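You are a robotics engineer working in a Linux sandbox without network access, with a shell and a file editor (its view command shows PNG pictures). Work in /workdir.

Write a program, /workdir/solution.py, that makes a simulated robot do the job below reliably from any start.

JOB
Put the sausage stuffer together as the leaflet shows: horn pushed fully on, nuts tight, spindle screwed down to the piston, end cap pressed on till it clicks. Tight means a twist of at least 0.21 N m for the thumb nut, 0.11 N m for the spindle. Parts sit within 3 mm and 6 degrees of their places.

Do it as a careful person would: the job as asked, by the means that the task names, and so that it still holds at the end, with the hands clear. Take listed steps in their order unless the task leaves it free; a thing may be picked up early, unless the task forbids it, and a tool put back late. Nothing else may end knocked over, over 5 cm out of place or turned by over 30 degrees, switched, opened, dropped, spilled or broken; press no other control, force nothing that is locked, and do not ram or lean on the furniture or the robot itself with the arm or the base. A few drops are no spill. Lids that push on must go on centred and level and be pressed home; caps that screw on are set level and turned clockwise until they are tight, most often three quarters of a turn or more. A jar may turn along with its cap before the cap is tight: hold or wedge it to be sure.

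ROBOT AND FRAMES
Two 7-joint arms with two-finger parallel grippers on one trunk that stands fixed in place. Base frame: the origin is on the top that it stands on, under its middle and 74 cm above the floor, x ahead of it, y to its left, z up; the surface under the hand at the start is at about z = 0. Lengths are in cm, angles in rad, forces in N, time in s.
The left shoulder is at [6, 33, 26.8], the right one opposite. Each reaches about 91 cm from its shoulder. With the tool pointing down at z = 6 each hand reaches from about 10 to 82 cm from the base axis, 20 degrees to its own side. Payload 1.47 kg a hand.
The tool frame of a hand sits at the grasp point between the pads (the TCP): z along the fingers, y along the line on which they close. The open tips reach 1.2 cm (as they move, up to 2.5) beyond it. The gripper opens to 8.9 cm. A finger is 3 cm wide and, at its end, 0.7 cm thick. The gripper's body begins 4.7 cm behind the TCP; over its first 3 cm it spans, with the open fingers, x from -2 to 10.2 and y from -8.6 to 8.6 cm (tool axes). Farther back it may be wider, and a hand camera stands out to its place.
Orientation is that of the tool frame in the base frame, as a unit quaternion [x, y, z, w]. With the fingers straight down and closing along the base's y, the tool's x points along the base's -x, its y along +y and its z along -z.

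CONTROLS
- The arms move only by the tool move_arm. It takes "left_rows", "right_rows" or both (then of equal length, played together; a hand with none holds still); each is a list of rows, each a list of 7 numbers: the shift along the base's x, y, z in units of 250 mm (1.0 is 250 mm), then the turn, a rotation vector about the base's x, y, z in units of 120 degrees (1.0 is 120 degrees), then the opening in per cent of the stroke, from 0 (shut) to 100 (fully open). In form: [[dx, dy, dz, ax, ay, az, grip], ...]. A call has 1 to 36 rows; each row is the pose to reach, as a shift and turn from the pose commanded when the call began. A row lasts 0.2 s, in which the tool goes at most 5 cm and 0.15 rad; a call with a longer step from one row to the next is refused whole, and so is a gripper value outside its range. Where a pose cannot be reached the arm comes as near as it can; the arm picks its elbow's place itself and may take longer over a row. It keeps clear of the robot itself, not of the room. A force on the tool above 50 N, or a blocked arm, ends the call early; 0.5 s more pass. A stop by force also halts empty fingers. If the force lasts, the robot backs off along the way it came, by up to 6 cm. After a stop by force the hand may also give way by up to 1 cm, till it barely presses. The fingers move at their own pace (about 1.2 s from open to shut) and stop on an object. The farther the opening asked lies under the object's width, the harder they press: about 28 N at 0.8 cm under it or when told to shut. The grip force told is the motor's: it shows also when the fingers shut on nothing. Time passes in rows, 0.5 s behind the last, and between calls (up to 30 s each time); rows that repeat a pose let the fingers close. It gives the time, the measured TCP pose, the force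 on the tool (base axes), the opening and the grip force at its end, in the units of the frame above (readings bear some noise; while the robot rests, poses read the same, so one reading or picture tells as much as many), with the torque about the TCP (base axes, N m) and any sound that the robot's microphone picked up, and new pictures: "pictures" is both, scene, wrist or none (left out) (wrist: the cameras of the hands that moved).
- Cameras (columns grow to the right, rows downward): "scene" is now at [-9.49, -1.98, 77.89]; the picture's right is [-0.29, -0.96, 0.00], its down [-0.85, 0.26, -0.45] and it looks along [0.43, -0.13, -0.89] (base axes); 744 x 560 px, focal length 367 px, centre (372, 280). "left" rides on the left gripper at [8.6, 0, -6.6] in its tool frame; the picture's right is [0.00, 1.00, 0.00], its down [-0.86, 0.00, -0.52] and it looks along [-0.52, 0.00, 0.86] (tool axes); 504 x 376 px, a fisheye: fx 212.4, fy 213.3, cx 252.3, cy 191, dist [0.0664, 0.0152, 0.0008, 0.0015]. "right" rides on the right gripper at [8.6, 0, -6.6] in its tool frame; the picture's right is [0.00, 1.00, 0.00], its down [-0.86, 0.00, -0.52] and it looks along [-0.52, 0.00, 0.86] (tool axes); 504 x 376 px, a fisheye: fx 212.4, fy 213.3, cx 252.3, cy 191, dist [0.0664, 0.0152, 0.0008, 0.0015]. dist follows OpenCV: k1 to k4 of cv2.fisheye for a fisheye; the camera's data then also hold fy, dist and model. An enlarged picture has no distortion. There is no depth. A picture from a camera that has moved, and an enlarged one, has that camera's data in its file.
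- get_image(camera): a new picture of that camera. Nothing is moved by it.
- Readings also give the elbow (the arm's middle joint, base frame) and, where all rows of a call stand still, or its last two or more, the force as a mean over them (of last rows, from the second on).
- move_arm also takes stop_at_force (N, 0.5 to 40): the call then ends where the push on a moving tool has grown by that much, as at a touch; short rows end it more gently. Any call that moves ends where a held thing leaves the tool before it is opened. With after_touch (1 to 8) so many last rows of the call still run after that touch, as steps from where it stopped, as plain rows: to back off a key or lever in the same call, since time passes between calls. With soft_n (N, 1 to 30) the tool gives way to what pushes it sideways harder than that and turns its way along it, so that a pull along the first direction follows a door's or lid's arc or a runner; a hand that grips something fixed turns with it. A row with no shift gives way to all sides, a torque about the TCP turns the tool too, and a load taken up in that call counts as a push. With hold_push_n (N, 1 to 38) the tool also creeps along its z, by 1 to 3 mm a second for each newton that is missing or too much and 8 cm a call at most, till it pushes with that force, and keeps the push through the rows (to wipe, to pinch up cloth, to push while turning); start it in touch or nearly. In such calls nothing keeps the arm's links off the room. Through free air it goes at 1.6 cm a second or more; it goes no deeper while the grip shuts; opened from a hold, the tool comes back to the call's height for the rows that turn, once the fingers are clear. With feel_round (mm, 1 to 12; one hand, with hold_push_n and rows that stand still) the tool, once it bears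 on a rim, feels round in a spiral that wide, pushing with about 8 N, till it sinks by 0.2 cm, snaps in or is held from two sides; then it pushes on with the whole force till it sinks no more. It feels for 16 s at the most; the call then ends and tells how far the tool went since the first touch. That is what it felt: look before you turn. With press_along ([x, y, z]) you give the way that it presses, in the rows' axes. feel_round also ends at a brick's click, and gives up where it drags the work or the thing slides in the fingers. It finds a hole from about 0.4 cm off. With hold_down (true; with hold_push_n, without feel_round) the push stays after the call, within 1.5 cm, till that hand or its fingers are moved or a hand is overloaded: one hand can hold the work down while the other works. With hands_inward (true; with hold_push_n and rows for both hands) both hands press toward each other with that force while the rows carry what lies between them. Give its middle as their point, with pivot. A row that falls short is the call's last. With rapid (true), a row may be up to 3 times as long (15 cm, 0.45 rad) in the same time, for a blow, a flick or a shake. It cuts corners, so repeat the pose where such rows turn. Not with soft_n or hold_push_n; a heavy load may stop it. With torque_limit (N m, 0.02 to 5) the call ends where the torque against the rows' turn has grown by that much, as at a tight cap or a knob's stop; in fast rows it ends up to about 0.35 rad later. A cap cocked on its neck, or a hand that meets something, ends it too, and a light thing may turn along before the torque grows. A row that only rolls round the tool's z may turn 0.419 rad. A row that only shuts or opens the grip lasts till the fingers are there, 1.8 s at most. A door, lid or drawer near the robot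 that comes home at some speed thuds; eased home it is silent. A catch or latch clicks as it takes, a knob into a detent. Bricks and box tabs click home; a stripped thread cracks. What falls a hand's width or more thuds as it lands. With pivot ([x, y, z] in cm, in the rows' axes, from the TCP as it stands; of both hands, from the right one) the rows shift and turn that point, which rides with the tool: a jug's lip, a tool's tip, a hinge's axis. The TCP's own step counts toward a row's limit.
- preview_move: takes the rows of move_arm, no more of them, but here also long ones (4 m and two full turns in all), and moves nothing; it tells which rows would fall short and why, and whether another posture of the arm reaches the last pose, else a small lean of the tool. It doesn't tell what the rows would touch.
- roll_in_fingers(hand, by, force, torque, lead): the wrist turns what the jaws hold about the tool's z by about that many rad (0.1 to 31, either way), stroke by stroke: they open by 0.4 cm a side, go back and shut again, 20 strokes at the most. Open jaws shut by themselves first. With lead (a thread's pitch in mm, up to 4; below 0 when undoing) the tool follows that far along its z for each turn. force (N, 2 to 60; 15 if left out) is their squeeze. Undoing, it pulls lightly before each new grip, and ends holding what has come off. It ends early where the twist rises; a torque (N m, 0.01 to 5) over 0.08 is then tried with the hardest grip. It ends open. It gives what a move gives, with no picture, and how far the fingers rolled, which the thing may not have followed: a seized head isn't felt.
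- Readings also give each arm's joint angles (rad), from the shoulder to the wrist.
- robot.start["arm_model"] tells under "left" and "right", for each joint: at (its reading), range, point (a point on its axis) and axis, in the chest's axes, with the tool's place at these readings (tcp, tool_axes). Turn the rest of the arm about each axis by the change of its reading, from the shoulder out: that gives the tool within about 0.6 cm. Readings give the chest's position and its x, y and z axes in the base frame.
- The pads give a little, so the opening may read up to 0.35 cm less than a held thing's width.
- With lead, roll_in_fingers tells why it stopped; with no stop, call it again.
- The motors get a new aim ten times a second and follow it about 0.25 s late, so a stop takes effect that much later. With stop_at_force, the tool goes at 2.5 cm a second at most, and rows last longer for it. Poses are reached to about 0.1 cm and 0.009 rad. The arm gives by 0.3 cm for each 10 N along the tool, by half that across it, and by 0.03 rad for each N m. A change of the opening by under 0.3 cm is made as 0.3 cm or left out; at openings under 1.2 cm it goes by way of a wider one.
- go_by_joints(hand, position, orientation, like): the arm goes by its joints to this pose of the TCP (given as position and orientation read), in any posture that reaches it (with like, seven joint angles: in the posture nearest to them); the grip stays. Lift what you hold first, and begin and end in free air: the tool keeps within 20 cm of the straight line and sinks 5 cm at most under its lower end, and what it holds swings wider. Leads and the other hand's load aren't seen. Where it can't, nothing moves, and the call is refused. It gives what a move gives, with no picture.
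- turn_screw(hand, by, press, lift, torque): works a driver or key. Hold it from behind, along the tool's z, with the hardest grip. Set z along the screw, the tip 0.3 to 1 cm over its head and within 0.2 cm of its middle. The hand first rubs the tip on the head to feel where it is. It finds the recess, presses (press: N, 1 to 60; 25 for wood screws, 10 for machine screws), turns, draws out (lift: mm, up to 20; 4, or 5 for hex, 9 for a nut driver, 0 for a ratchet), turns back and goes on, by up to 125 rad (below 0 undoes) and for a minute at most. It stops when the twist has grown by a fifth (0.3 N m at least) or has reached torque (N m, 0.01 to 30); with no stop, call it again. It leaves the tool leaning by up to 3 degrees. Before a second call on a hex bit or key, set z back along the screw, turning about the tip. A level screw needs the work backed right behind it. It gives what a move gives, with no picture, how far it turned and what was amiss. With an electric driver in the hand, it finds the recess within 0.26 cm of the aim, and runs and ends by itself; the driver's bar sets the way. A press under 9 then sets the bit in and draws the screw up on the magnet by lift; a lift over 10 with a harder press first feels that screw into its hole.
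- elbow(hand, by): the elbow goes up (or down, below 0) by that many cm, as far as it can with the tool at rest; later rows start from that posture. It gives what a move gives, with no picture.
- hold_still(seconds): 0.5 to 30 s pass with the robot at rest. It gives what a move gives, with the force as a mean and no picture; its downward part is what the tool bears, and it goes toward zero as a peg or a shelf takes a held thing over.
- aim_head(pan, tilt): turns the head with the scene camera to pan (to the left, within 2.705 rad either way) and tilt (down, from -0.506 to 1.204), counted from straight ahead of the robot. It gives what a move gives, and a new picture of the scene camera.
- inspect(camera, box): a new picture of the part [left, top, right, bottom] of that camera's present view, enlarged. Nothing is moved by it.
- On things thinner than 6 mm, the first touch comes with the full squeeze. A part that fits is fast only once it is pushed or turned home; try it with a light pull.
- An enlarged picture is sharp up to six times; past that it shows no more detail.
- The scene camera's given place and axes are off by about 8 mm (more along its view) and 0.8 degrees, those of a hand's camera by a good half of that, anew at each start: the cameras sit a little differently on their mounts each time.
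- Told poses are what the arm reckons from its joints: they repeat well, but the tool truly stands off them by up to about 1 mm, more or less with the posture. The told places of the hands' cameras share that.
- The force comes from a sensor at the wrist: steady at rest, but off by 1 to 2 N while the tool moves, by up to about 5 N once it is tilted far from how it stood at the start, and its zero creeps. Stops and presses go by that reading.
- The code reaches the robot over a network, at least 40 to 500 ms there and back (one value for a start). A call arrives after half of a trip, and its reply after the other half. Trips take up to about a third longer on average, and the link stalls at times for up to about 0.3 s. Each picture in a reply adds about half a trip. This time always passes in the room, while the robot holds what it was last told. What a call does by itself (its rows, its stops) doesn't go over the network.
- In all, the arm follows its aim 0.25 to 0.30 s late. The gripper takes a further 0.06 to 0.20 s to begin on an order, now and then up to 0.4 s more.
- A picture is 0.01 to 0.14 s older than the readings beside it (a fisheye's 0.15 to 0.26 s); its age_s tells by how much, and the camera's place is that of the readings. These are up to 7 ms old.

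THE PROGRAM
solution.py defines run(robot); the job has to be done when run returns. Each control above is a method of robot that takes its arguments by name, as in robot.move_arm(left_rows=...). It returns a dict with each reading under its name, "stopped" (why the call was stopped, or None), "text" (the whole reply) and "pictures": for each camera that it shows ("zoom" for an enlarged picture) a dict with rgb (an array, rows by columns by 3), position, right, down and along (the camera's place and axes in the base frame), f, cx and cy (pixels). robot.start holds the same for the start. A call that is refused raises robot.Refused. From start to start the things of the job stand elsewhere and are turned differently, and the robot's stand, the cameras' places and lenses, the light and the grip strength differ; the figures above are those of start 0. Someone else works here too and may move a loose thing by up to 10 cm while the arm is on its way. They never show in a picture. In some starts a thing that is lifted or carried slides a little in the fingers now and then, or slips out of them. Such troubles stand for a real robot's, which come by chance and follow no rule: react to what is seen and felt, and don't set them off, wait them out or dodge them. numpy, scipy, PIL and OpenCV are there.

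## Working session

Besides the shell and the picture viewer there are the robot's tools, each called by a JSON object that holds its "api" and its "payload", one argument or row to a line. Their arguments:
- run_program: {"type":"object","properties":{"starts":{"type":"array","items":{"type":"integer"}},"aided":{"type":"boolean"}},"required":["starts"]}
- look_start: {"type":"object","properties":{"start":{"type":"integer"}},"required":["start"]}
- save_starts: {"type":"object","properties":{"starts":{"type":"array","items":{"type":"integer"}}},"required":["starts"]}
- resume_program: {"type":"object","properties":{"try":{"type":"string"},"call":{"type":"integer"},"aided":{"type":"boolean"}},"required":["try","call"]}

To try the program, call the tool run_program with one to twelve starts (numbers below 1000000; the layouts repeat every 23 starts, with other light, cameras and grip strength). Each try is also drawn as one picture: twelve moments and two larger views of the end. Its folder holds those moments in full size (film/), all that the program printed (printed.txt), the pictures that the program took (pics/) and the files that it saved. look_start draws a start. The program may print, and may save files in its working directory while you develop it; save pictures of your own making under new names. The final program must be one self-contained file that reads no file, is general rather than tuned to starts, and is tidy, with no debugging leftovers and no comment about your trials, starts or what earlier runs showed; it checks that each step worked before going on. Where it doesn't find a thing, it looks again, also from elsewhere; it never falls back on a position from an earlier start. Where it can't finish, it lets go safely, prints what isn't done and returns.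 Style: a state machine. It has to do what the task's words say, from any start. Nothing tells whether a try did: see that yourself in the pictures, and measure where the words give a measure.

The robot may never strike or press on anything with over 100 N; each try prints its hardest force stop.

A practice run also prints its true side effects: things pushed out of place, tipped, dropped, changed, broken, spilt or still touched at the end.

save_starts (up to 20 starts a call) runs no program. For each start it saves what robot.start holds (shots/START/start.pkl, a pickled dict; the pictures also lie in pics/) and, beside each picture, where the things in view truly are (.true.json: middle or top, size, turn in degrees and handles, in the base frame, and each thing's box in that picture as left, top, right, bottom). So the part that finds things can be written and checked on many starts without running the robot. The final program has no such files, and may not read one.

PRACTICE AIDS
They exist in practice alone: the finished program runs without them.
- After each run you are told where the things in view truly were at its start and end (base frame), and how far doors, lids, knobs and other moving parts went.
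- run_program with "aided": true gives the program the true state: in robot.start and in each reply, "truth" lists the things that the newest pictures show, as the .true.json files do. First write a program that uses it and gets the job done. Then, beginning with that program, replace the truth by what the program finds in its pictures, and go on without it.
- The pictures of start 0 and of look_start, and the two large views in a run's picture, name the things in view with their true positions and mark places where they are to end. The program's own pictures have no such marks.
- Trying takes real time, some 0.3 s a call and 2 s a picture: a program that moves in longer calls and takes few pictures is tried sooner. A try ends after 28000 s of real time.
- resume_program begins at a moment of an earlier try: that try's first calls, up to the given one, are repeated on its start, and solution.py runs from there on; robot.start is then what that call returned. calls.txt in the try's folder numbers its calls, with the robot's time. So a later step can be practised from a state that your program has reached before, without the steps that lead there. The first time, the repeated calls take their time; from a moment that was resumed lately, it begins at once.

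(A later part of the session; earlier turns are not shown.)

```bash
cd /workdir; ls; ls dev src; wc -l src/*.py; cat src/a_geometry.py src/b_pictures.py
```

```text
dev
old
pics
runs
shots
solution.py
src
start0
tab.py
tab.txt
dev:
__pycache__
build.py
devlib.py
ed.py
kin_test.py
ld.py
md.py
measure.py
mock.py
mockall.sh
mount4.pkl
pk.py
sheet.py
show_axes.py
show_balls.py
t1.py
t10.py
t11.py
t12.py
t13.py
t14.py
t15.py
t16.py
t17.py
t18.py
t2.py
t3.py
t4.py
t5.py
t6.py
t7.py
t8.py
t9.py
truth.py
wrap.py
x1.py
x2.py
x3.py

src:
a_geometry.py
b_pictures.py
c_parts.py
d_kinematics.py
e_arm.py
f_scene.py
g_job.py
  120 src/a_geometry.py
  361 src/b_pictures.py
  203 src/c_parts.py
  127 src/d_kinematics.py
  288 src/e_arm.py
  198 src/f_scene.py
  567 src/g_job.py
 1864 total
from dataclasses import dataclass, field
from itertools import product

import cv2
import numpy as np
from scipy.spatial import ConvexHull
from scipy.spatial.transform import Rotation

PI = np.pi
UP = np.array([0.0, 0.0, 1.0])
HANDS = ("left", "right")


# ------------------------------------------------------------------ geometry

def vec(*values):
    return np.array(values, float)


def unit(v):
    return v / np.maximum(np.linalg.norm(v, axis=-1, keepdims=True), 1e-12)


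def wrap(angle, period=2 * PI):
    return (angle + period / 2) % period - period / 2


def turn(rotvec):
    return Rotation.from_rotvec(rotvec).as_matrix()


def turn_of(matrix):
    return Rotation.from_matrix(matrix).as_rotvec()


def heading(angle):
    return vec(np.cos(angle), np.sin(angle), 0)


def level_grid(xs, ys, z=0.0):
    return np.stack(np.broadcast_arrays(xs[:, None], ys[None], z), -1).astype(float)


class Pose:
    """A place and an attitude; `a @ b` is pose or points b, given in a's frame."""

    def __init__(self, p=(0, 0, 0), R=None):
        self.p = np.array(p, float)
        self.R = np.eye(3) if R is None else R

    @classmethod
    def flat(cls, x, y, z=0.0, yaw=0.0):
        return cls((x, y, z), turn(yaw * UP))

    def __matmul__(self, other):
        if isinstance(other, Pose):
            return Pose(self.p + self.R @ other.p, self.R @ other.R)
        return np.asarray(other, float) @ self.R.T + self.p

    def inverse(self):
        return Pose(-self.R.T @ self.p, self.R.T)

    def shifted(self, shift):
        return Pose(self.p + shift, self.R)

    def nudged(self, step):
        """Shifted by step[:3] and turned by step[3:], both in its own axes."""
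        return self @ Pose(step[:3], turn(step[3:]))

    @property
    def yaw(self):
        return np.arctan2(self.R[1, 0] - self.R[0, 1], self.R[0, 0] + self.R[1, 1])

    @property
    def tilt(self):
        return np.arccos(np.clip(self.R[2, 2], -1, 1))


def tool_down(p, yaw, lean=0.0):
    """Fingers down, camera looking toward `yaw`; `lean` swings the fingers that way."""
    return Pose(p, turn(yaw * UP) @ turn(vec(0, -lean, 0)) @ np.diag([-1.0, 1.0, -1.0]))


def tool_yaw(tool):
    return np.arctan2(-tool.R[0, 1], tool.R[1, 1])


class Solids:
    """Upright boxes and cylinders, each in a pose, that tell their distance to points."""

    def __init__(self, items):
        self.items = list(items)
        self.centre = np.array([pose.p for pose, _, _ in self.items]).reshape(-1, 3)
        self.axes = np.array([pose.R for pose, _, _ in self.items]).reshape(-1, 3, 3)
        self.half = np.array([half for _, half, _ in self.items], float).reshape(-1, 3)
        self.radius = np.array([radius for _, _, radius in self.items], float)

    def distance(self, points):
        best = np.full(points.shape[:-1], 99.0)
        for centre, axes, half, radius in zip(self.centre, self.axes, self.half, self.radius):
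            q = np.abs((points - centre) @ axes) - half
            x, y, z = q[..., 0], q[..., 1], q[..., 2]
            side = np.hypot(np.maximum(x, 0), np.maximum(y, 0)) + np.minimum(np.maximum(x, y), 0) - radius
            gap = np.hypot(np.maximum(side, 0), np.maximum(z, 0)) + np.minimum(np.maximum(side, z), 0)
            best = np.minimum(best, gap)
        return best


def box(x, y, z):
    """A solid spanning these (low, high) ranges."""
    spans = np.array([x, y, z], float)
    return Pose(spans.mean(1)), (spans[:, 1] - spans[:, 0]) / 2, 0.0


def drum(radius, z0, z1, x=0.0, y=0.0):
    return Pose((x, y, (z0 + z1) / 2)), vec(0, 0, (z1 - z0) / 2), radius


def placed(pose, solids):
    return [(pose @ own, half, radius) for own, half, radius in solids]


# ------------------------------------------------------------------ pictures

FAINT = 5.0         # a step of colour, per pixel, that half counts as an edge


class Picture:
    """An undistorted picture and its camera; `mount` corrects the camera's told pose."""

    def __init__(self, data, mount=np.zeros(6)):
        self.rgb = np.asarray(data["rgb"], np.float32)
        axes = np.array([data["right"], data["down"], data["along"]], float).T
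        self.told = Pose(data["position"], turn(turn_of(axes)))
        self.camera = self.told.nudged(mount)
        self.f = data["f"]
        self.centre = vec(data["cx"], data["cy"]) - 0.5
        self.size = vec(self.rgb.shape[1], self.rgb.shape[0])
        self.smooth = cv2.GaussianBlur(self.rgb, (0, 0), 0.8)
        self.fields = {}

    def project(self, points, camera=None):
        camera = camera or self.camera
        local = (points - camera.p) @ camera.R
        return self.centre + self.f * local[..., :2] / np.maximum(local[..., 2:], 1e-3)

    def inside(self, pixels, margin=2):
        return np.all((pixels >= margin) & (pixels < self.size - 1 - margin), -1)

    def on_level(self, pixels, z):
        rays = np.concatenate([(pixels - self.centre) / self.f, np.ones_like(pixels[..., :1])], -1) @ self.camera.R.T
        return self.camera.p + rays * ((z - self.camera.p[2]) / rays[..., 2:])

    def scale(self, point):
        """Pixels to the centimetre at a point."""
        return self.f / ((point - self.camera.p) @ self.camera.R[:, 2])

    def edge_field(self, blur):
        """For each pixel, the doubled direction of its colour step, with a length from 0 (none) to 1 (clear)."""
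        if blur not in self.fields:
            image = cv2.GaussianBlur(self.rgb, (0, 0), blur)
            dx, dy = (cv2.Sobel(image, cv2.CV_32F, *order, scale=blur / 8) for order in ((1, 0), (0, 1)))
            steps = np.dstack([(dx * dx - dy * dy).sum(2), 2 * (dx * dy).sum(2)])
            self.fields[blur] = steps / (np.linalg.norm(steps, axis=2, keepdims=True) + FAINT ** 2)
        return self.fields[blur]


def resized(data, factor):
    rgb = cv2.resize(np.asarray(data["rgb"], np.float32), None, fx=factor, fy=factor,
                     interpolation=cv2.INTER_AREA if factor < 1 else cv2.INTER_LINEAR)
    return {**data, "rgb": rgb, **{key: factor * data[key] for key in ("f", "cx", "cy")}}


def sample(image, pixels):
    flat = np.asarray(pixels, np.float32).reshape(-1, 2)
    rows = -(-len(flat) // 1024)
    grid = np.resize(flat, (rows, 1024, 2))
    values = cv2.remap(image, grid, None, cv2.INTER_LINEAR, borderMode=cv2.BORDER_REPLICATE)
    return values.reshape((-1,) + image.shape[2:])[:len(flat)].reshape(pixels.shape[:-1] + image.shape[2:])


def lens_pixels(lens, local):
    """Pixels of points (in camera axes) in a camera's own, unenlarged view."""
    out = np.maximum(np.hypot(local[:, 0], local[:, 1]), 1e-9)
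    angle = np.arctan2(out, local[:, 2])
    if lens.get("model") == "fisheye":
        radius = angle * (1 + sum(k * angle ** (2 * i + 2) for i, k in enumerate(lens["dist"])))
    else:
        radius = np.tan(np.minimum(angle, 1.5))
    return vec(lens["cx"], lens["cy"]) + vec(lens["f"], lens.get("fy", lens["f"])) * local[:, :2] * (radius / out)[:, None]


# ------------------------------------------------------- outlines and fitting

def circle(radius, z, x=0.0, y=0.0, count=40):
    angle = (np.arange(count) + 0.5) * 2 * PI / count
    out = np.stack([np.cos(angle), np.sin(angle), 0 * angle], 1)
    return vec(x, y, z) + radius * out, np.cross(UP, out)


def line(a, b, count=12):
    a, b = np.array(a, float), np.array(b, float)
    share = (np.arange(count)[:, None] + 1) / (count + 1)
    return a + share * (b - a), np.tile(unit(b - a), (count, 1))


def polygon(corners, z, count=12):
    corners = [(*corner, z) for corner in corners]
    sides = [line(a, b, count) for a, b in zip(corners, corners[1:] + corners[:1])]
    return np.concatenate([p for p, _ in sides]), np.concatenate([t for _, t in sides])


def moved(pose, edge):
    return pose @ edge[0], edge[1] @ pose.R.T


class Flank:
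    """The two sides of a cone frustum as they show from an eye; the cone stands on the z axis of `pose`."""

    def __init__(self, r0, z0, r1, z1, pose=Pose(), count=8):
        self.r0, self.z0, self.r1, self.z1, self.pose, self.count = r0, z0, r1, z1, pose, count

    def edge(self, eye):
        eye = self.pose.inverse() @ eye
        radius_at_eye = self.r0 + (self.r1 - self.r0) * (eye[2] - self.z0) / (self.z1 - self.z0)
        spread = np.arccos(np.clip(radius_at_eye / max(np.hypot(*eye[:2]), 1e-6), -1, 1))
        outs = [heading(np.arctan2(eye[1], eye[0]) + side * spread) for side in (-1, 1)]
        sides = [line(out * self.r0 + self.z0 * UP, out * self.r1 + self.z1 * UP, self.count) for out in outs]
        return moved(self.pose, [np.concatenate(both) for both in zip(*sides)])


class Shape:
    """A rigid thing: the edges that show in pictures, the solids that fill it, points of each of its colours,
    and the turn about its z after which it looks the same."""

    def __init__(self, edges, solids, period=0.0, **marks):
        self.edges, self.solids, self.period = edges, solids, period
        self.marks = {colour: np.array(points, float) for colour, points in marks.items()}

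    def outline(self, eye):
        edges = [edge.edge(eye) if isinstance(edge, Flank) else edge for edge in self.edges]
        return np.concatenate([p for p, _ in edges]), np.concatenate([t for _, t in edges])

    def bounds(self, margin=0.0):
        """Corners of the box round its edges."""
        points = self.outline(vec(30, 20, 50))[0]
        low, high = points.min(0) - margin, points.max(0) + margin
        return np.array([(x, y, z) for x in (low[0], high[0]) for y in (low[1], high[1]) for z in (low[2], high[2])])


class Group(Shape):
    """Shapes in their poses, as one rigid thing; only edges within `radius` of its origin count."""

    def __init__(self, members, radius=np.inf):
        super().__init__([], [solid for shape, pose in members for solid in placed(pose, shape.solids)], 2 * PI)
        self.members, self.radius = members, radius
        for shape, pose in members:
            for colour, points in shape.marks.items():
                self.marks[colour] = np.r_[self.marks.get(colour, np.zeros((0, 3))), pose @ points]

    def outline(self, eye):
        edges = [moved(pose, shape.outline(pose.inverse() @ eye)) for shape, pose in self.members]
        points, tangents = (np.concatenate(both) for both in zip(*edges))
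        near = np.linalg.norm(points, axis=1) < self.radius
        return points[near], tangents[near]


RAY_STEPS = np.r_[0.12, 0.25, 0.45, np.arange(0.7, 6, 0.35), np.arange(6, 24, 0.6)]


def hidden(points, eye, solids):
    """Which points lie behind a solid, as seen from the eye."""
    to_eye = eye - points
    steps = np.minimum(RAY_STEPS, np.linalg.norm(to_eye, axis=1)[:, None] - 1.0)
    return Solids(solids).distance(points[:, None] + steps[..., None] * unit(to_eye)[:, None]).min(1) < -0.03


def covered(picture, points, solids, margin):
    """Like `hidden`, for many points: those within `margin` of a solid's image that lie lower than its top."""
    pixels, behind = picture.project(points), np.zeros(len(points), bool)
    for pose, half, radius in solids:
        corners = np.array(list(product(*zip(-half, half))))
        hull = pose @ (corners[:, None] + circle(radius, 0, count=12)[0]).reshape(-1, 3)
        if ((hull - picture.camera.p) @ picture.camera.R[:, 2]).min() > 0.5:
            sides = ConvexHull(picture.project(hull)).equations
            inside = (pixels @ sides[:, :2].T + sides[:, 2]).max(1) < margin * picture.scale(pose.p)
            behind |= inside & (points[:, 2] < hull[:, 2].max())
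    return behind


def visible_outline(picture, shape, pose, screens=(), camera=None):
    """Points and tangents (in the shape's frame) of the edges that a picture should show."""
    camera = camera or picture.camera
    points, tangents = shape.outline(pose.inverse() @ camera.p)
    world = pose @ points
    shown = picture.inside(picture.project(world, camera), 4)
    shown &= ~hidden(world, camera.p, placed(pose, shape.solids) + list(screens))
    return points[shown], tangents[shown]


def across(picture, pose, points, tangents, camera=None):
    """Pixels of edge points and the unit directions across the edges there."""
    pixels = picture.project(pose @ points, camera)
    along = unit(picture.project(pose @ (points + 0.01 * tangents), camera) - pixels)
    return pixels, along[:, ::-1] * vec(-1, 1)


def find_edges(picture, pixels, normals, reach):
    """Offsets along the normals to the clearest step of colour within reach, and how clear it is (0 to 1)."""
    offsets = np.arange(-reach - 1.5, reach + 1.6, 0.5)
    along = normals[:, ::-1] * vec(1, -1)
    grid = (pixels[:, None, None] + offsets[:, None, None] * normals[:, None, None]
            + np.linspace(-3, 3, 5)[:, None] * along[:, None, None])
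    profile = sample(picture.smooth, grid).mean(2)
    slope = np.linalg.norm(profile[:, 4:] - profile[:, :-4], axis=-1) / 2
    offsets = offsets[3:-3]
    before, here, after = slope[:, :-2], slope[:, 1:-1], slope[:, 2:]
    peaks = np.where((here >= before) & (here > after), np.sqrt(here) * np.exp(-0.5 * (offsets / reach) ** 2), 0)
    rows, best = np.arange(len(pixels)), peaks.argmax(1)
    before, here, after = before[rows, best], here[rows, best], after[rows, best]
    shift = 0.25 * (before - after) / np.minimum(before - 2 * here + after, -1e-6)
    clarity = here ** 2 / (here ** 2 + FAINT ** 2) * (peaks[rows, best] > 0)
    return offsets[best] + np.clip(shift, -0.5, 0.5), clarity


def adjust(shape, pictures, unpack, spread, reaches, screens):
    """Robust least squares of an outline on the pictures' edges. `unpack` turns the unknowns, which are
    expected within `spread` of zero, into the shape's pose and the cameras. Gives them and the support."""
    spread = np.array(spread, float)
    free = np.flatnonzero(spread)
    x, support = np.zeros(len(spread)), 0.0
    for reach in reaches:
        pose, cameras = unpack(x)
        marks, clarity = [], []
        for picture, camera in zip(pictures, cameras):
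            points, tangents = visible_outline(picture, shape, pose, screens, camera)
            if len(points) < 6:
                return x, 0.0
            pixels, normals = across(picture, pose, points, tangents, camera)
            offsets, clear = find_edges(picture, pixels, normals, reach)
            marks.append((points, pixels + offsets[:, None] * normals, normals))
            clarity.append(clear)
        clarity = np.concatenate(clarity)

        def misses(values):
            at, eyes = unpack(values)
            return np.concatenate([np.sum((picture.project(at @ points, eye) - edges) * normals, 1)
                                   for picture, eye, (points, edges, normals) in zip(pictures, eyes, marks)])

        miss = misses(x)
        J = np.stack([(misses(x + 1e-4 * np.eye(len(x))[i]) - miss) / 1e-4 for i in free], 1)
        step = np.zeros(len(free))
        for width in (0.8, 0.6, 0.45, 0.35, 0.3, 0.3):
            weight = clarity / (1 + ((miss + J @ step) / (width * reach)) ** 2) ** 2
            step = -np.linalg.solve(J.T @ (weight[:, None] * J) + np.diag(spread[free] ** -2),
                                    J.T @ (weight * miss) + x[free] / spread[free] ** 2)
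        x[free] += step
        support = np.mean(clarity * (np.abs(miss + J @ step) < 1.2))
    return x, support


def fit(shape, pose, pictures, spread, screens=(), reaches=(7, 5, 3, 2.5)):
    """The pose near the given one that lays a shape on the pictures' edges, and the share of it that they bear out."""
    cameras = [picture.camera for picture in pictures]
    x, support = adjust(shape, pictures, lambda x: (pose.nudged(x), cameras), spread, reaches, screens)
    return pose.nudged(x), support


LEVEL = np.eye(3)[:2]


def search(picture, shape, poses, radius, screens=(), axes=LEVEL):
    """The best match of a shape within `radius` (along the given axes) of any of these poses, and its score."""
    scale = picture.scale(poses[0].p)
    step = max(2.5 / scale, radius / 28)
    steps = picture.edge_field(round(0.9 * step * scale) / 2)
    ticks = np.arange(-int(radius / step), int(radius / step) + 1) * step
    shifts = np.array(list(product(ticks, repeat=len(axes)))) @ axes
    shifts = shifts[np.linalg.norm(shifts, axis=1) <= radius + 1e-6]
    likely = 1 - 0.2 * np.sum(shifts ** 2, 1) / radius ** 2
    best = poses[0], 0.0
    for pose in poses:
        points, tangents = visible_outline(picture, shape, pose, screens)
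        if len(points) < 6:
            continue
        normals = across(picture, pose, points, tangents)[1]
        wanted = np.stack([normals[:, 0] ** 2 - normals[:, 1] ** 2, 2 * normals[:, 0] * normals[:, 1]], 1)
        pixels = picture.project((pose @ points) + shifts[:, None])
        scores = likely * np.mean(np.sum(sample(steps, pixels) * wanted, 2) * picture.inside(pixels), 1)
        if scores.max() > best[1]:
            best = pose.shifted(shifts[scores.argmax()]), scores.max()
    return best


# ------------------------------------------------------------------- colours

WOOD = vec(0.28, -0.37)
COLOURS = {"wood": (0, 0), "light": (-0.27, 0.34), "red": (0.97, 0.27), "brass": (0.05, -0.95), "meat": (0.16, 0.22)}


def tint(rgb):
    """Colour without brightness: the logarithms of red and of blue against green."""
    logs = np.log(rgb + 4)
    return np.stack([logs[..., 0] - logs[..., 1], logs[..., 2] - logs[..., 1]], -1)


def colour_maps(picture, table):
    """For each colour, where the picture shows it. The wood at these points of the table sets the white balance."""
    pixels = picture.project(table)
    wood = sample(picture.smooth, pixels)
    wood = wood[picture.inside(pixels) & (np.linalg.norm(tint(wood) - WOOD, axis=1) < 0.3)]
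    wood = wood if len(wood) else 90 * np.exp([[WOOD[0], 0, WOOD[1]]])
    tints = tint(picture.smooth) - np.median(tint(wood), 0)
    nearest = np.argmin([np.sum((tints - colour) ** 2, 2) for colour in COLOURS.values()], 0)
    maps = {colour: nearest == index for index, colour in enumerate(COLOURS)}
    dark = picture.smooth[..., 1] < 0.74 * np.median(wood[:, 1])
    maps["black"], maps["light"] = maps["light"] & dark, maps["light"] & ~dark
    blur = 0.15 * picture.scale(table.mean(0))
    return {colour: cv2.GaussianBlur(shown.astype(np.float32), (0, 0), blur) for colour, shown in maps.items()}


def open_marks(shape, pose):
    """The marks of a shape that show from above, in their places."""
    marks = {colour: pose @ points for colour, points in shape.marks.items()}
    marks = {colour: points[~hidden(points, pose.p + 200 * UP, placed(pose, shape.solids))]
             for colour, points in marks.items()}
    return {colour: points for colour, points in marks.items() if len(points) > 2}


def colour_match(picture, maps, shape, pose, screens):
    """The share of a shape's marks that have their colour, for the colour that does worst."""
    shares = []
    for colour, points in open_marks(shape, pose).items():
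        pixels = picture.project(points)
        shown = picture.inside(pixels) & ~hidden(points, picture.camera.p, placed(pose, shape.solids) + screens)
        shares.append(np.sum(shown * sample(maps[colour], pixels)) / max(shown.sum(), 0.6 * len(points)))
    return min(shares)


def proposals(picture, maps, shape, attitudes, spots):
    """How well the colours on and round a shape fit, for each of its attitudes on each of these spots."""
    def share(colour, points, where):
        pixels = picture.project(points + where[:, None])
        return np.mean(sample(maps[colour], pixels) * picture.inside(pixels), 1) if len(where) else np.zeros(0)

    rim = shape.bounds(1.5)[[0, 2, 4, 6]] * vec(1, 1, 0)
    rim = np.r_[rim, (rim + rim[[1, 3, 0, 2]]) / 2]
    scores = np.zeros((len(attitudes), len(spots)))
    for row, attitude in zip(scores, attitudes):
        marks = open_marks(shape, attitude)
        alive, score = np.arange(len(spots)), np.ones(len(spots))
        for colour, points in marks.items():
            for some, least in ((points[::3], 0.1), (points, 0.4)):
                match = share(colour, some, spots[alive])
                alive, score, match = alive[match > least], score[match > least], match[match > least]
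            score = np.minimum(score, match)
        around = 0 if "wood" in marks else share(next(iter(marks)), Pose.flat(0, 0, 0, attitude.yaw) @ rim, spots[alive])
        row[alive] = score * (1 - 0.8 * around)
    return scores


def sightings(picture, maps, shape, lies, spots, screens):
    """Poses in which a shape may lie on these spots: proposed by its colours, then laid on the picture's edges.
    Each comes with the share of its outline that is borne out."""
    size = np.abs(shape.bounds()[:, :2]).max()
    period = shape.period if lies.tilt < 0.05 else 2 * PI
    yaws = np.arange(0, max(period, 0.1), PI / 12)
    scores = proposals(picture, maps, shape, [Pose.flat(0, 0, 0, yaw) @ lies for yaw in yaws], spots)
    turns = np.linspace(-0.13, 0.13, 2 + int(size / 2)) if period else (0,)
    spread = np.r_[0.5, 0.5, vec(0.7, 0.01, 0.01) * (size > 7), 0.1 * bool(period)]
    found, least = [], max(0.3, 0.55 * scores.max(initial=0))
    while scores.max(initial=0) > least and len(found) < 10:
        row, index = np.unravel_index(scores.argmax(), scores.shape)
        poses = [Pose.flat(*spots[index], yaws[row] + more) @ lies for more in turns]
        pose = search(picture, shape, poses, 0.7 + 0.15 * size, screens)[0]
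        pose, support = fit(shape, pose, [picture], spread, screens, (4, 3, 2.5))
        pose = pose @ lies.inverse()
        found.append((Pose.flat(*pose.p[:2], spots[index, 2], pose.yaw) @ lies, support))
        scores[np.ix_(np.abs(wrap(yaws - yaws[row], period or 1)) < 0.4,
                      np.linalg.norm(spots - spots[index], axis=1) < 1.2 + 0.25 * size)] = 0
    return found
```

```bash
cd /workdir; cat src/c_parts.py src/d_kinematics.py
```

```text
# --------------------------------------------------------------------- parts
# Each part's frame lies on its axis at its underside; the horn's lies in its middle, with y toward its socket.

def rectangle(half_x, half_y):
    return [(-half_x, -half_y), (half_x, -half_y), (half_x, half_y), (-half_x, half_y)]


def hexagon(radius):
    return [tuple(radius * heading(k * PI / 3)[:2]) for k in range(6)]


def dots(radius, z, count=8):
    return circle(radius, z, count=count)[0]


def lying(z):
    """A frame at this height whose z runs along -y."""
    return Pose((0, 0, z), turn(vec(PI / 2, 0, 0)))


PLATE_TOP, SHOULDER, STUD_TOP = 1.8, 13.0, 15.8
POST_X, AXIS_Y, DISH_Y = 5.8, 4.5, -6.3
SPOUT_Z, SPOUT_END = 4.2, 6.42
POSTS = [Pose((x, AXIS_Y, 0)) for x in (-POST_X, POST_X)]

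BASE = Shape(
    [polygon(rectangle(7.97, 9.465), PLATE_TOP, 20), circle(3.205, PLATE_TOP, 0, AXIS_Y),
     circle(2.51, PLATE_TOP, 0, DISH_Y)]
    + [edge for post in POSTS for edge in (moved(post, circle(0.8, SHOULDER, count=24)),
                                           moved(post, circle(0.29, STUD_TOP, count=12)),
                                           Flank(0.4, SHOULDER + 0.3, 0.4, 15.2, post, 6))],
    [box((-8, 8), (-9.5, 9.5), (0, PLATE_TOP)), box((1, 1.7), (0.5, 1.1), (0, 6)), box((-1.7, -1), (0.5, 1.1), (0, 6))]
    + [solid for post in POSTS for solid in placed(post, [drum(0.8, 0, SHOULDER), drum(0.4, 0, 15.4),
                                                          drum(0.29, 0, STUD_TOP)])],
    2 * PI, red=list(product((-7.2, -4, 4, 7.2), (-8.7, -3, 1.5, 8.7), [PLATE_TOP])))
DISH = Shape([circle(2.6, 2.2), circle(2.3, 2.2), circle(2.2, 0)], [drum(2.2, 0, 2.2), drum(2.6, 2.0, 2.2)],
             light=dots(2.1, 2.2, 12))
BARREL = Shape([circle(3.0, 10), circle(2.82, 10), circle(2.7, 9.85), Flank(3.0, 1, 3.0, 9),
                Flank(0.8, 3.3, 0.8, 6.1, lying(SPOUT_Z), 12)]
               + [moved(lying(SPOUT_Z), circle(radius, out, count=20))
                  for radius, out in ((0.54, SPOUT_END), (0.65, SPOUT_END), (0.8, 6.2))],
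               [drum(3.0, 0, 9.8)] + placed(lying(SPOUT_Z), [drum(0.8, 0, 6.2), drum(0.62, 0, SPOUT_END)]),
               2 * PI, meat=dots(1.9, 9.85), light=line((0, -3.8, 5), (0, -6.4, 5), 5)[0])
HORN = Shape([Flank(1.3, -4.1, 1.3, -1.6, lying(0)), Flank(1.3, -1.6, 0.775, 0.1, lying(0), 6),
              Flank(0.775, 0.1, 0.775, 4.1, lying(0), 12), moved(lying(0), circle(1.3, -4.1, count=24)),
              moved(lying(0), circle(0.775, 4.1, count=20))],
             placed(lying(0), [drum(1.29, -4.1, -1.6), drum(1.0, -1.6, -0.7), drum(0.765, -4.1, 4.1)]),
             2 * PI, light=[(x, y, 1.15) for x in (-0.65, 0.65) for y in (2, 3.6)] + [(0, y, 0.8) for y in (-0.5, -2, -3.6)])
PISTON = Shape([circle(2.64, 1.2), circle(0.8, 4.2, count=16), circle(0.9, 4.1, count=24), Flank(0.9, 1.6, 0.9, 4.0)],
               [drum(2.64, 0, 1.2), drum(0.9, 0, 4.1), drum(0.8, 0, 4.2)], light=dots(2.1, 1.2, 12))
CROSSBAR = Shape([line((-7.5, y, 1.2), (7.5, y, 1.2), 24) for y in (-1.59, 1.59)]
                 + [line((x, -1.59, 1.2), (x, 1.59, 1.2), 10) for x in (-7.5, 7.5)]
                 + [circle(0.62, 1.1, count=16)] + [circle(0.43, 1.1, x, count=16) for x in (-POST_X, POST_X)],
                 [box((-7.5, 7.5), (-1.6, 1.6), (0, 1.1))], PI, red=list(product((-7, -3, 3, 7), (-1.1, 1.1), [1.2])))
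NUT = Shape([circle(1.48, 1.4, count=61), circle(0.427, 1.4, count=24)], [drum(1.48, 0, 1.4)], brass=dots(1.05, 1.4))
SPINDLE = Shape([circle(1.38, 8.8, count=61), Flank(0.4, 10.7, 0.4, 11.4, count=5), circle(0.3, 11.6, count=16),
                 Flank(0.6, 8.9, 0.6, 9.5, count=4), Flank(0.58, 0.2, 0.58, 7.4, count=14), circle(0.58, 0.12)],
                [drum(1.38, 7.6, 8.8), drum(0.58, 0.1, 9.6), drum(0.48, 0.1, 10.6), drum(0.39, 0.1, 11.5)],
                light=dots(1.0, 8.8))
HEX = Shape([line((*corner, 9.6), (*corner, 10.5), 10) for corner in hexagon(0.57)] + [polygon(hexagon(0.57), 9.6, 5)],
            [drum(0.47, 9.0, 10.6), drum(0.39, 9.0, 11.5)])
RING = Shape([circle(1.3, 0.8), circle(0.643, 0.8, count=24)], [drum(1.3, 0, 0.8)], brass=dots(0.97, 0.8))
KNOB = Pose((6.4, 0, 0))
CRANK = Shape([circle(1.3, 1.0), polygon(hexagon(0.61), 1.0, 4), Flank(0.93, 0.8, 1.14, 3.8, KNOB),
               moved(KNOB, circle(0.8, 4.4, count=16)), moved(KNOB, circle(1.15, 4.0, count=24))]
              + [line((1.3, y, 0.65), (5.3, y, 0.65)) for y in (-0.69, 0.69)],
              [drum(1.3, 0, 1.0), box((0, 7.5), (-0.69, 0.69), (0, 0.65))]
              + placed(KNOB, [drum(0.93, 0, 4.1), drum(1.08, 3, 4.0)]),
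              2 * PI, black=KNOB @ dots(0.6, 4.2), light=np.r_[dots(0.95, 1.0, 6), line((1, 0, 0.65), (5.5, 0, 0.65), 3)[0]])
CAP_TOP = 1.8
CAP = Shape([Flank(1.1, 0.1, 1.1, 1.3, count=5), circle(1.1, 1.4), circle(1.1, 0.0)], [drum(1.1, 0, 1.5)],
            black=dots(0.7, 1.5))

ON_REST = {"horn": Pose((-3.0, 0.1, 2.67)), "spindle": Pose((3.5, 0, 0.8))}
REST = Shape([polygon(rectangle(6, 5), 0.8, 12), moved(Pose((3.5, 0, 0)), polygon(rectangle(1.8, 1.8), 3.2, 6))],
             [box((-6, 6), (-5, 5), (0, 0.8)), box((1.7, 5.3), (-1.8, 1.8), (0, 3.2))]
             + [box(x, y, (0, 2.5)) for x, y in (((-5.15, -4.4), (2.45, 3.25)), ((-1.6, -0.85), (2.45, 3.25)),
                                                 ((-5.15, -3.85), (-3.45, -2.65)), ((-2.15, -0.85), (-3.45, -2.65)))],
             wood=list(product((-5.7, -0.3, 0.7, 5.7), (-4.5, -1, 4.5), [0.8])))
LEAFLET_FACE = Pose((0, -1.98, 13.25), turn(vec(PI / 3, 0, 0)))
LEAFLET = Shape([moved(LEAFLET_FACE, polygon(rectangle(21, 15.3), 0, 30))],
                placed(LEAFLET_FACE, [box((-21, 21), (-15.3, 15.3), (-7, 0))]) + [box((-21, 21), (3, 9.7), (0, 15))],
                2 * PI, light=LEAFLET_FACE @ np.r_[line((-23, -14.3, 0), (23, -14.3, 0), 6)[0],
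                                                   list(product((-20, 20), (-14, -11, -8), [0]))],
                wood=np.r_[line((-23, -11.3, 0), (23, -11.3, 0), 6)[0], list(product((-22.5, 22.5), (-9.5, -8, -6), [0]))])
TABLE_HALF = 39.0, 60.0

SHAPES = {"base": BASE, "dish": DISH, "barrel": BARREL, "horn": HORN, "piston": PISTON, "crossbar": CROSSBAR,
          "first nut": NUT, "second nut": NUT, "spindle": SPINDLE, "ring": RING, "crank": CRANK, "cap": CAP,
          "rest": REST, "leaflet": LEAFLET}
FALLS = {}


# --------------------------------------------------------------------- steps

STROKE = 8.88


def finger_reach(opening):
    """How far the finger tips stand beyond the TCP; they swing on 5.5 cm links."""
    return np.sqrt(5.5 ** 2 - (opening / 2 - 0.89) ** 2) - 3.0


def spins(count):
    return [Pose.flat(0, 0, 0, 2 * PI * k / count) for k in range(count)]


LEANS = (0, -0.2, 0.2, -0.35, 0.35, -0.5, 0.5, -0.65, 0.65)
ALL_ROUND = np.arange(24) * PI / 12


@dataclass(eq=False)
class Grip:
    """A place where a part can be held: the point between the finger tips, and the part's width there."""
    tips: tuple
    width: float
    yaws: tuple = (0, PI / 12)    # directions of the hand, besides the turns that leave the part the same
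    corner: float = 0.8           # a leaning hand takes the part this far toward the pads' lower corner
    slack: float = 1.4            # how much wider the fingers open to let it go
    shut: float = 0.0
    leans: tuple = LEANS
    penalty: float = 0.0

    @property
    def gape(self):
        """The opening with which the hand goes over the part."""
        return min(self.width + 1.4, STROKE)

    @property
    def loose(self):
        return min(self.width + self.slack, STROKE)

    def grasps(self, leans):
        """Tool poses in the part's frame."""
        return [tool_down(self.tips + (1.5 - self.corner) * abs(np.sin(lean)) * UP, yaw, lean)
                @ Pose((-self.corner * np.sign(lean), 0, -finger_reach(self.width)))
                for lean, yaw in product(leans, self.yaws)]


@dataclass(eq=False)
class Step:
    """How one part goes on. Distances "short" of the seat are counted along `back`, in the part's frame."""
    name: str
    partners: tuple           # what it goes on; the seat is given in the frame of the first
    seat: tuple
    entry: float              # this far short it first meets its partner
    standoff: float           # from this far short the hand looks at both
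    grip: Grip                # how it is held to be put on
    spare: tuple = ()         # other grips by which it can be picked up
    alike: list = field(default_factory=lambda: spins(12))    # turns that leave it the same
    leans: tuple = (0,)       # leans of the hand with which it can be put on
    back: tuple = (0, 0, 1)
    aside: float = 0.0        # how far along y it is held aside for the look at its partner
    play: float = 0.0         # how far it can shift sideways in its seat
    wobble: float = 0.005     # how far it can roll between the pads
    push: float = 10.0        # the force with which it goes on
    click: float = 0.0        # the force on its top that then makes it click
    pitch: float = 0.0        # of its thread, which takes it down the last `travel` cm
    travel: float = 0.0
    torque: float = 0.0
    lies: Pose = Pose()       # how it lies on the table, if it can
    hangs: Pose = Pose()      # how it hangs in its seat until the next part clamps it
    braced: bool = False      # whether it is a push fit, for which the other hand has to hold the barrel

    @property
    def shape(self):
        return SHAPES[self.name]


NUT_STEP = dict(partners=("base", "crossbar"), entry=1.6, standoff=5.6, grip=Grip((0, 0, 0.3), 3.0),
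                pitch=0.125, travel=0.8, torque=0.33)
STEPS = [
    Step("dish", ("base",), (0, DISH_Y, 1.0), entry=0.9, standoff=12, grip=Grip((0, 0, 1.1), 5.2, shut=4.6),
         play=0.3, wobble=0.12, push=5),
    Step("barrel", ("base",), (0, AXIS_Y, 1.0), entry=5.2, standoff=12, grip=Grip((0, 0, 8.0), 6.0, ALL_ROUND),
         alike=spins(1), play=0.25, push=8),
    Step("horn", ("barrel",), (0, -8.2, SPOUT_Z), entry=2.3, standoff=5.4,
         grip=Grip((0, 1.7, -0.9), 2.6, (PI / 2,), corner=0, slack=0.8),
         spare=(Grip((0, 0, -0.5), 8.2, (0, PI), corner=0),)
         + tuple(Grip((0, 0.55, -0.9), 2.56, (side * PI / 2,), corner=0, leans=side * vec(0, -0.2, -0.35, -0.5), penalty=8)
                 for side in (-1, 1)),
         alike=[Pose(R=turn(vec(0, roll, 0))) for roll in (0, -0.35, 0.35, -0.6, 0.6)], leans=LEANS[:5],
         back=(0, -1, 0), play=0.25, push=36, braced=True, lies=Pose((0, 0, 1.15), turn(vec(0.092, 0, 0)))),
    Step("piston", ("barrel",), (0, 0, 6.8), entry=3.2, standoff=8.5, grip=Grip((0, 0, 2.9), 1.8, slack=0.8)),
    Step("crossbar", ("base",), (0, AXIS_Y, SHOULDER), entry=2.8, standoff=6.8, grip=Grip((0, 0, 0.2), 3.2, (0,)),
         spare=tuple(Grip((x, 0, 0.2), 3.2, (0,), penalty=0.7 * abs(x)) for x in (-3, 3, -5.5, 5.5)),
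         alike=spins(2), aside=6.0, push=12),
    Step("first nut", seat=(POST_X, AXIS_Y, 14.2), **NUT_STEP),
    Step("second nut", seat=(-POST_X, AXIS_Y, 14.2), **NUT_STEP),
    Step("spindle", ("crossbar",), (0, 0, -0.8), entry=2.0, standoff=5.0, grip=Grip((0, 0, 7.3), 2.8, (0, PI / 6)),
         alike=spins(6), leans=LEANS, pitch=0.175, travel=1.0, torque=0.22, lies=None),
    Step("ring", ("spindle",), (0, 0, 8.8), entry=2.8, standoff=6.8, grip=Grip((0, 0, 0.2), 2.6)),
    Step("crank", ("spindle", "ring"), (0, 0, 9.6), entry=2.0, standoff=6.0, grip=Grip((0, 0, 0.2), 2.32, (0, PI)),
         spare=(Grip(KNOB @ (1.8 * UP), 2.25, ALL_ROUND[::2], penalty=4.5),), alike=spins(1), aside=3.5,
         hangs=Pose((0, 0, 0.19), turn(vec(0, 0.15, 0)))),
    Step("cap", ("spindle", "crank"), (0, 0, 10.6), entry=1.0, standoff=5.0, grip=Grip((0, 0, 0.3), 2.2), click=38),
]

# Closed fingers on the rear half of the barrel's rim, in the barrel's frame.
BRACES = [tool_down(2.6 * heading(side) + 10.1 * UP, side + skew + PI * (lean > 0), lean) @ Pose((0, 0, -finger_reach(0)))
          for side in np.radians(np.arange(15, 166, 25)) for skew in (0, -0.6, 0.6) for lean in (0.25, 0.5, 0.75, -0.3, -0.6)]


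# ---------------------------------------------------------------- kinematics

def gripper_balls(opening):
    """Spheres (x, y, z, radius) in the tool frame that fill out the gripper."""
    tip, half = finger_reach(opening), opening / 2
    balls = []
    for side in (-1, 1):
        for x in (-1.15, 0, 1.15):
            balls.append((x, side * (half + 0.35), tip - 0.38, 0.38))
        for x in (-0.9, 0.9):
            balls += [(x, side * (half + 0.65), tip - up, 0.68) for up in (1.5, 2.5, 3.5)]
        balls += [(0, side * (half + 1.4), tip - 4.4, 1.3), (0, side * (half + 2.8), tip - 5.5, 1.0),
                  (0, side * (half + 4.0), tip - 6.5, 1.0), (0, side * (half + 3.4), tip - 7.8, 1.0),
                  (0, side * 3.2, -6.8, 2.2), (0, side * 2.3, -9.5, 3.1), (-4.3, side * 0.9, -9.0, 1.4)]
        balls += [(8.6, side * 1.0, z, 1.7) for z in (-6.4, -8.2)]
    balls += [(0, 0, -6.8, 2.2), (-4.0, 0, -11.0, 2.0), (5.5, 0, -10.8, 1.4), (0, 0, -13.0, 4.4)]
    return np.array(balls, float)


def lowest(tool, balls):
    return np.min((tool @ balls[:, :3])[:, 2] - balls[:, 3])


def gripper_screens(opening):
    """The fingers and the palm in the tool frame, as they hide things from the hand's camera."""
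    tip, half = finger_reach(opening), opening / 2
    return [box((-2.2, 2.2), (-4.2, 4.2), (-12, -4.4))] + [
        box((-1.6, 1.6), sorted((side * half, side * (half + thick))), (tip - 9, tip - back))
        for side in (-1, 1) for thick, back in ((0.9, -0.1), (1.5, 0.8), (4.5, 3.8))]


class Chain:
    """One arm's joints and a coarse model of its links. Postures come in rows of seven angles."""

    def __init__(self, model, chest, side):
        self.side = side
        self.zero = np.array(model["at"])
        self.low, self.high = np.array(model["range"]).T
        self.points = np.array(model["point"]) + chest
        self.axes = unit(np.array(model["axis"]))
        self.tcp = np.array(model["tcp"]) + chest
        self.tool = turn(turn_of(np.array(model["tool_axes"]).T))
        self.foot = self.points[0] * vec(1, 1, 0)

    def forward(self, q):
        """Joint points, joint axes, TCP and tool axes."""
        R = np.tile(np.eye(3), (len(q), 1, 1))
        t = np.zeros((len(q), 3))
        points, axes = [], []
        for i, (point, axis) in enumerate(zip(self.points, self.axes)):
            points.append(R @ point + t)
            axes.append(R @ axis)
            R = R @ turn((q[:, i] - self.zero[i])[:, None] * axis)
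            t = points[-1] - R @ point
        return np.stack(points, 1), np.stack(axes, 1), R @ self.tcp + t, R @ self.tool

    def pose(self, q):
        _, _, p, R = self.forward(q[None])
        return Pose(p[0], R[0])

    def solve(self, q, p, R, rounds=14):
        """Postures near q, with the same elbow swivel (joint 3), at these tool poses; and which of them exist."""
        q = np.array(q, float)
        free = [0, 1, 3, 4, 5, 6]
        for _ in range(rounds):
            points, axes, at, has = self.forward(q)
            error = np.concatenate([(p - at) / 30, turn_of(R @ has.transpose(0, 2, 1))], 1)
            J = np.concatenate([np.cross(axes, at[:, None] - points) / 30, axes], 2)[:, free]
            step = np.linalg.solve(J @ J.transpose(0, 2, 1) + 1e-4 * np.eye(6), J @ error[..., None])[..., 0]
            q[:, free] += step / np.maximum(1, np.abs(step).max(1, keepdims=True) / 0.5)
        return q, np.abs(error).max(1) < 2e-3

    def postures(self, p, R, swivel):
        """Elbow-up postures at tool poses, each with its elbow swivel; and which of them exist."""
        wrist = p - 25 * R[:, :, 2] - self.foot
        azimuth = self.side * np.arctan2(wrist[:, 1], wrist[:, 0])
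        seeds = np.tile(vec(0, -0.2, 0, 2.2, 0, 1.0, 0), (len(p), 1))
        seeds[:, 0], seeds[:, 2] = azimuth - 0.8 * swivel, swivel
        seeds[:, 6] = azimuth - self.side * np.arctan2(-R[:, 0, 1], R[:, 1, 1]) + PI
        q, found = self.solve(seeds, p, R)
        q[:, 6] = wrap(q[:, 6])
        return q, found

    def slack(self, q):
        """How far each posture is from its nearest joint stop."""
        return np.minimum(q - self.low, self.high - q).min(-1)

    def balls(self, q, in_tool):
        """Spheres of the trunk end, of the elbow and forearm, and of the hand: centres and radii of each group."""
        points, axes, p, R = self.forward(q)
        shoulder, upper, elbow, wrist, flange = (points[:, i] for i in (1, 2, 3, 4, 6))
        up, back = unit(upper - shoulder), -R[:, :, 2]
        fore = axes[:, 4] * np.sign(np.sum(axes[:, 4] * (wrist - elbow), 1))[:, None]
        hinge, bend, twist = (self.side * axes[:, i] for i in (1, 3, 5))
        corner = wrist - 34.2 * fore
        near = [(shoulder - drop * UP, 5.0) for drop in (25, 20.5, 16, 11, 6)]
        near += [(shoulder + out * hinge + rise * up, 4.9)
                 for out, rise in ((-1.5, 0), (4, 0), (9, 0), (9, 5.5), (9, 11), (4, 11.5), (-1, 12))]
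        middle = [(shoulder + 18 * up, 4.8), (upper - 4 * up, 4.8), (wrist - 6 * fore - 5 * twist, 3.6)]
        middle += [(joint + out * bend, 4.4) for joint in (elbow, corner) for out in (1.5, -3.5, -8.3)]
        middle += [(wrist - behind * fore, 4.3) for behind in (28, 22, 17, 12)]
        hand = [(wrist - 5 * twist, 4.0), (wrist, 4.2), (flange + 10 * back, 4.4), (flange + 4 * back, 4.2)]
        groups = [(np.stack([c for c, _ in group], 1), np.array([r for _, r in group]))
                  for group in (near, middle, hand)]
        carried = p[:, None] + in_tool[:, :3] @ R.transpose(0, 2, 1)
        groups[2] = np.concatenate([groups[2][0], carried], 1), np.r_[groups[2][1], in_tool[:, 3]]
        return groups


def gap_between(a, b):
    """Least gap between two groups of spheres, for each posture."""
    squares = (a[0] ** 2).sum(2)[:, :, None] + (b[0] ** 2).sum(2)[:, None] - 2 * a[0] @ b[0].transpose(0, 2, 1)
    return (np.sqrt(np.maximum(squares, 0)) - a[1][:, None] - b[1]).min((1, 2))


def joined(groups):
    return np.concatenate([c for c, _ in groups], 1), np.concatenate([r for _, r in groups])


def screened(eye, points, spheres):
    """For each posture, which points lie behind its spheres as seen from the eye."""
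    centres, radii = spheres[0] - eye, spheres[1]
    along = centres @ unit(points - eye).T
    aside = (centres ** 2).sum(2)[..., None] - along ** 2
    return ((aside < radii[:, None] ** 2) & (along > 0) & (along < np.linalg.norm(points - eye, axis=1))).any(1)
```

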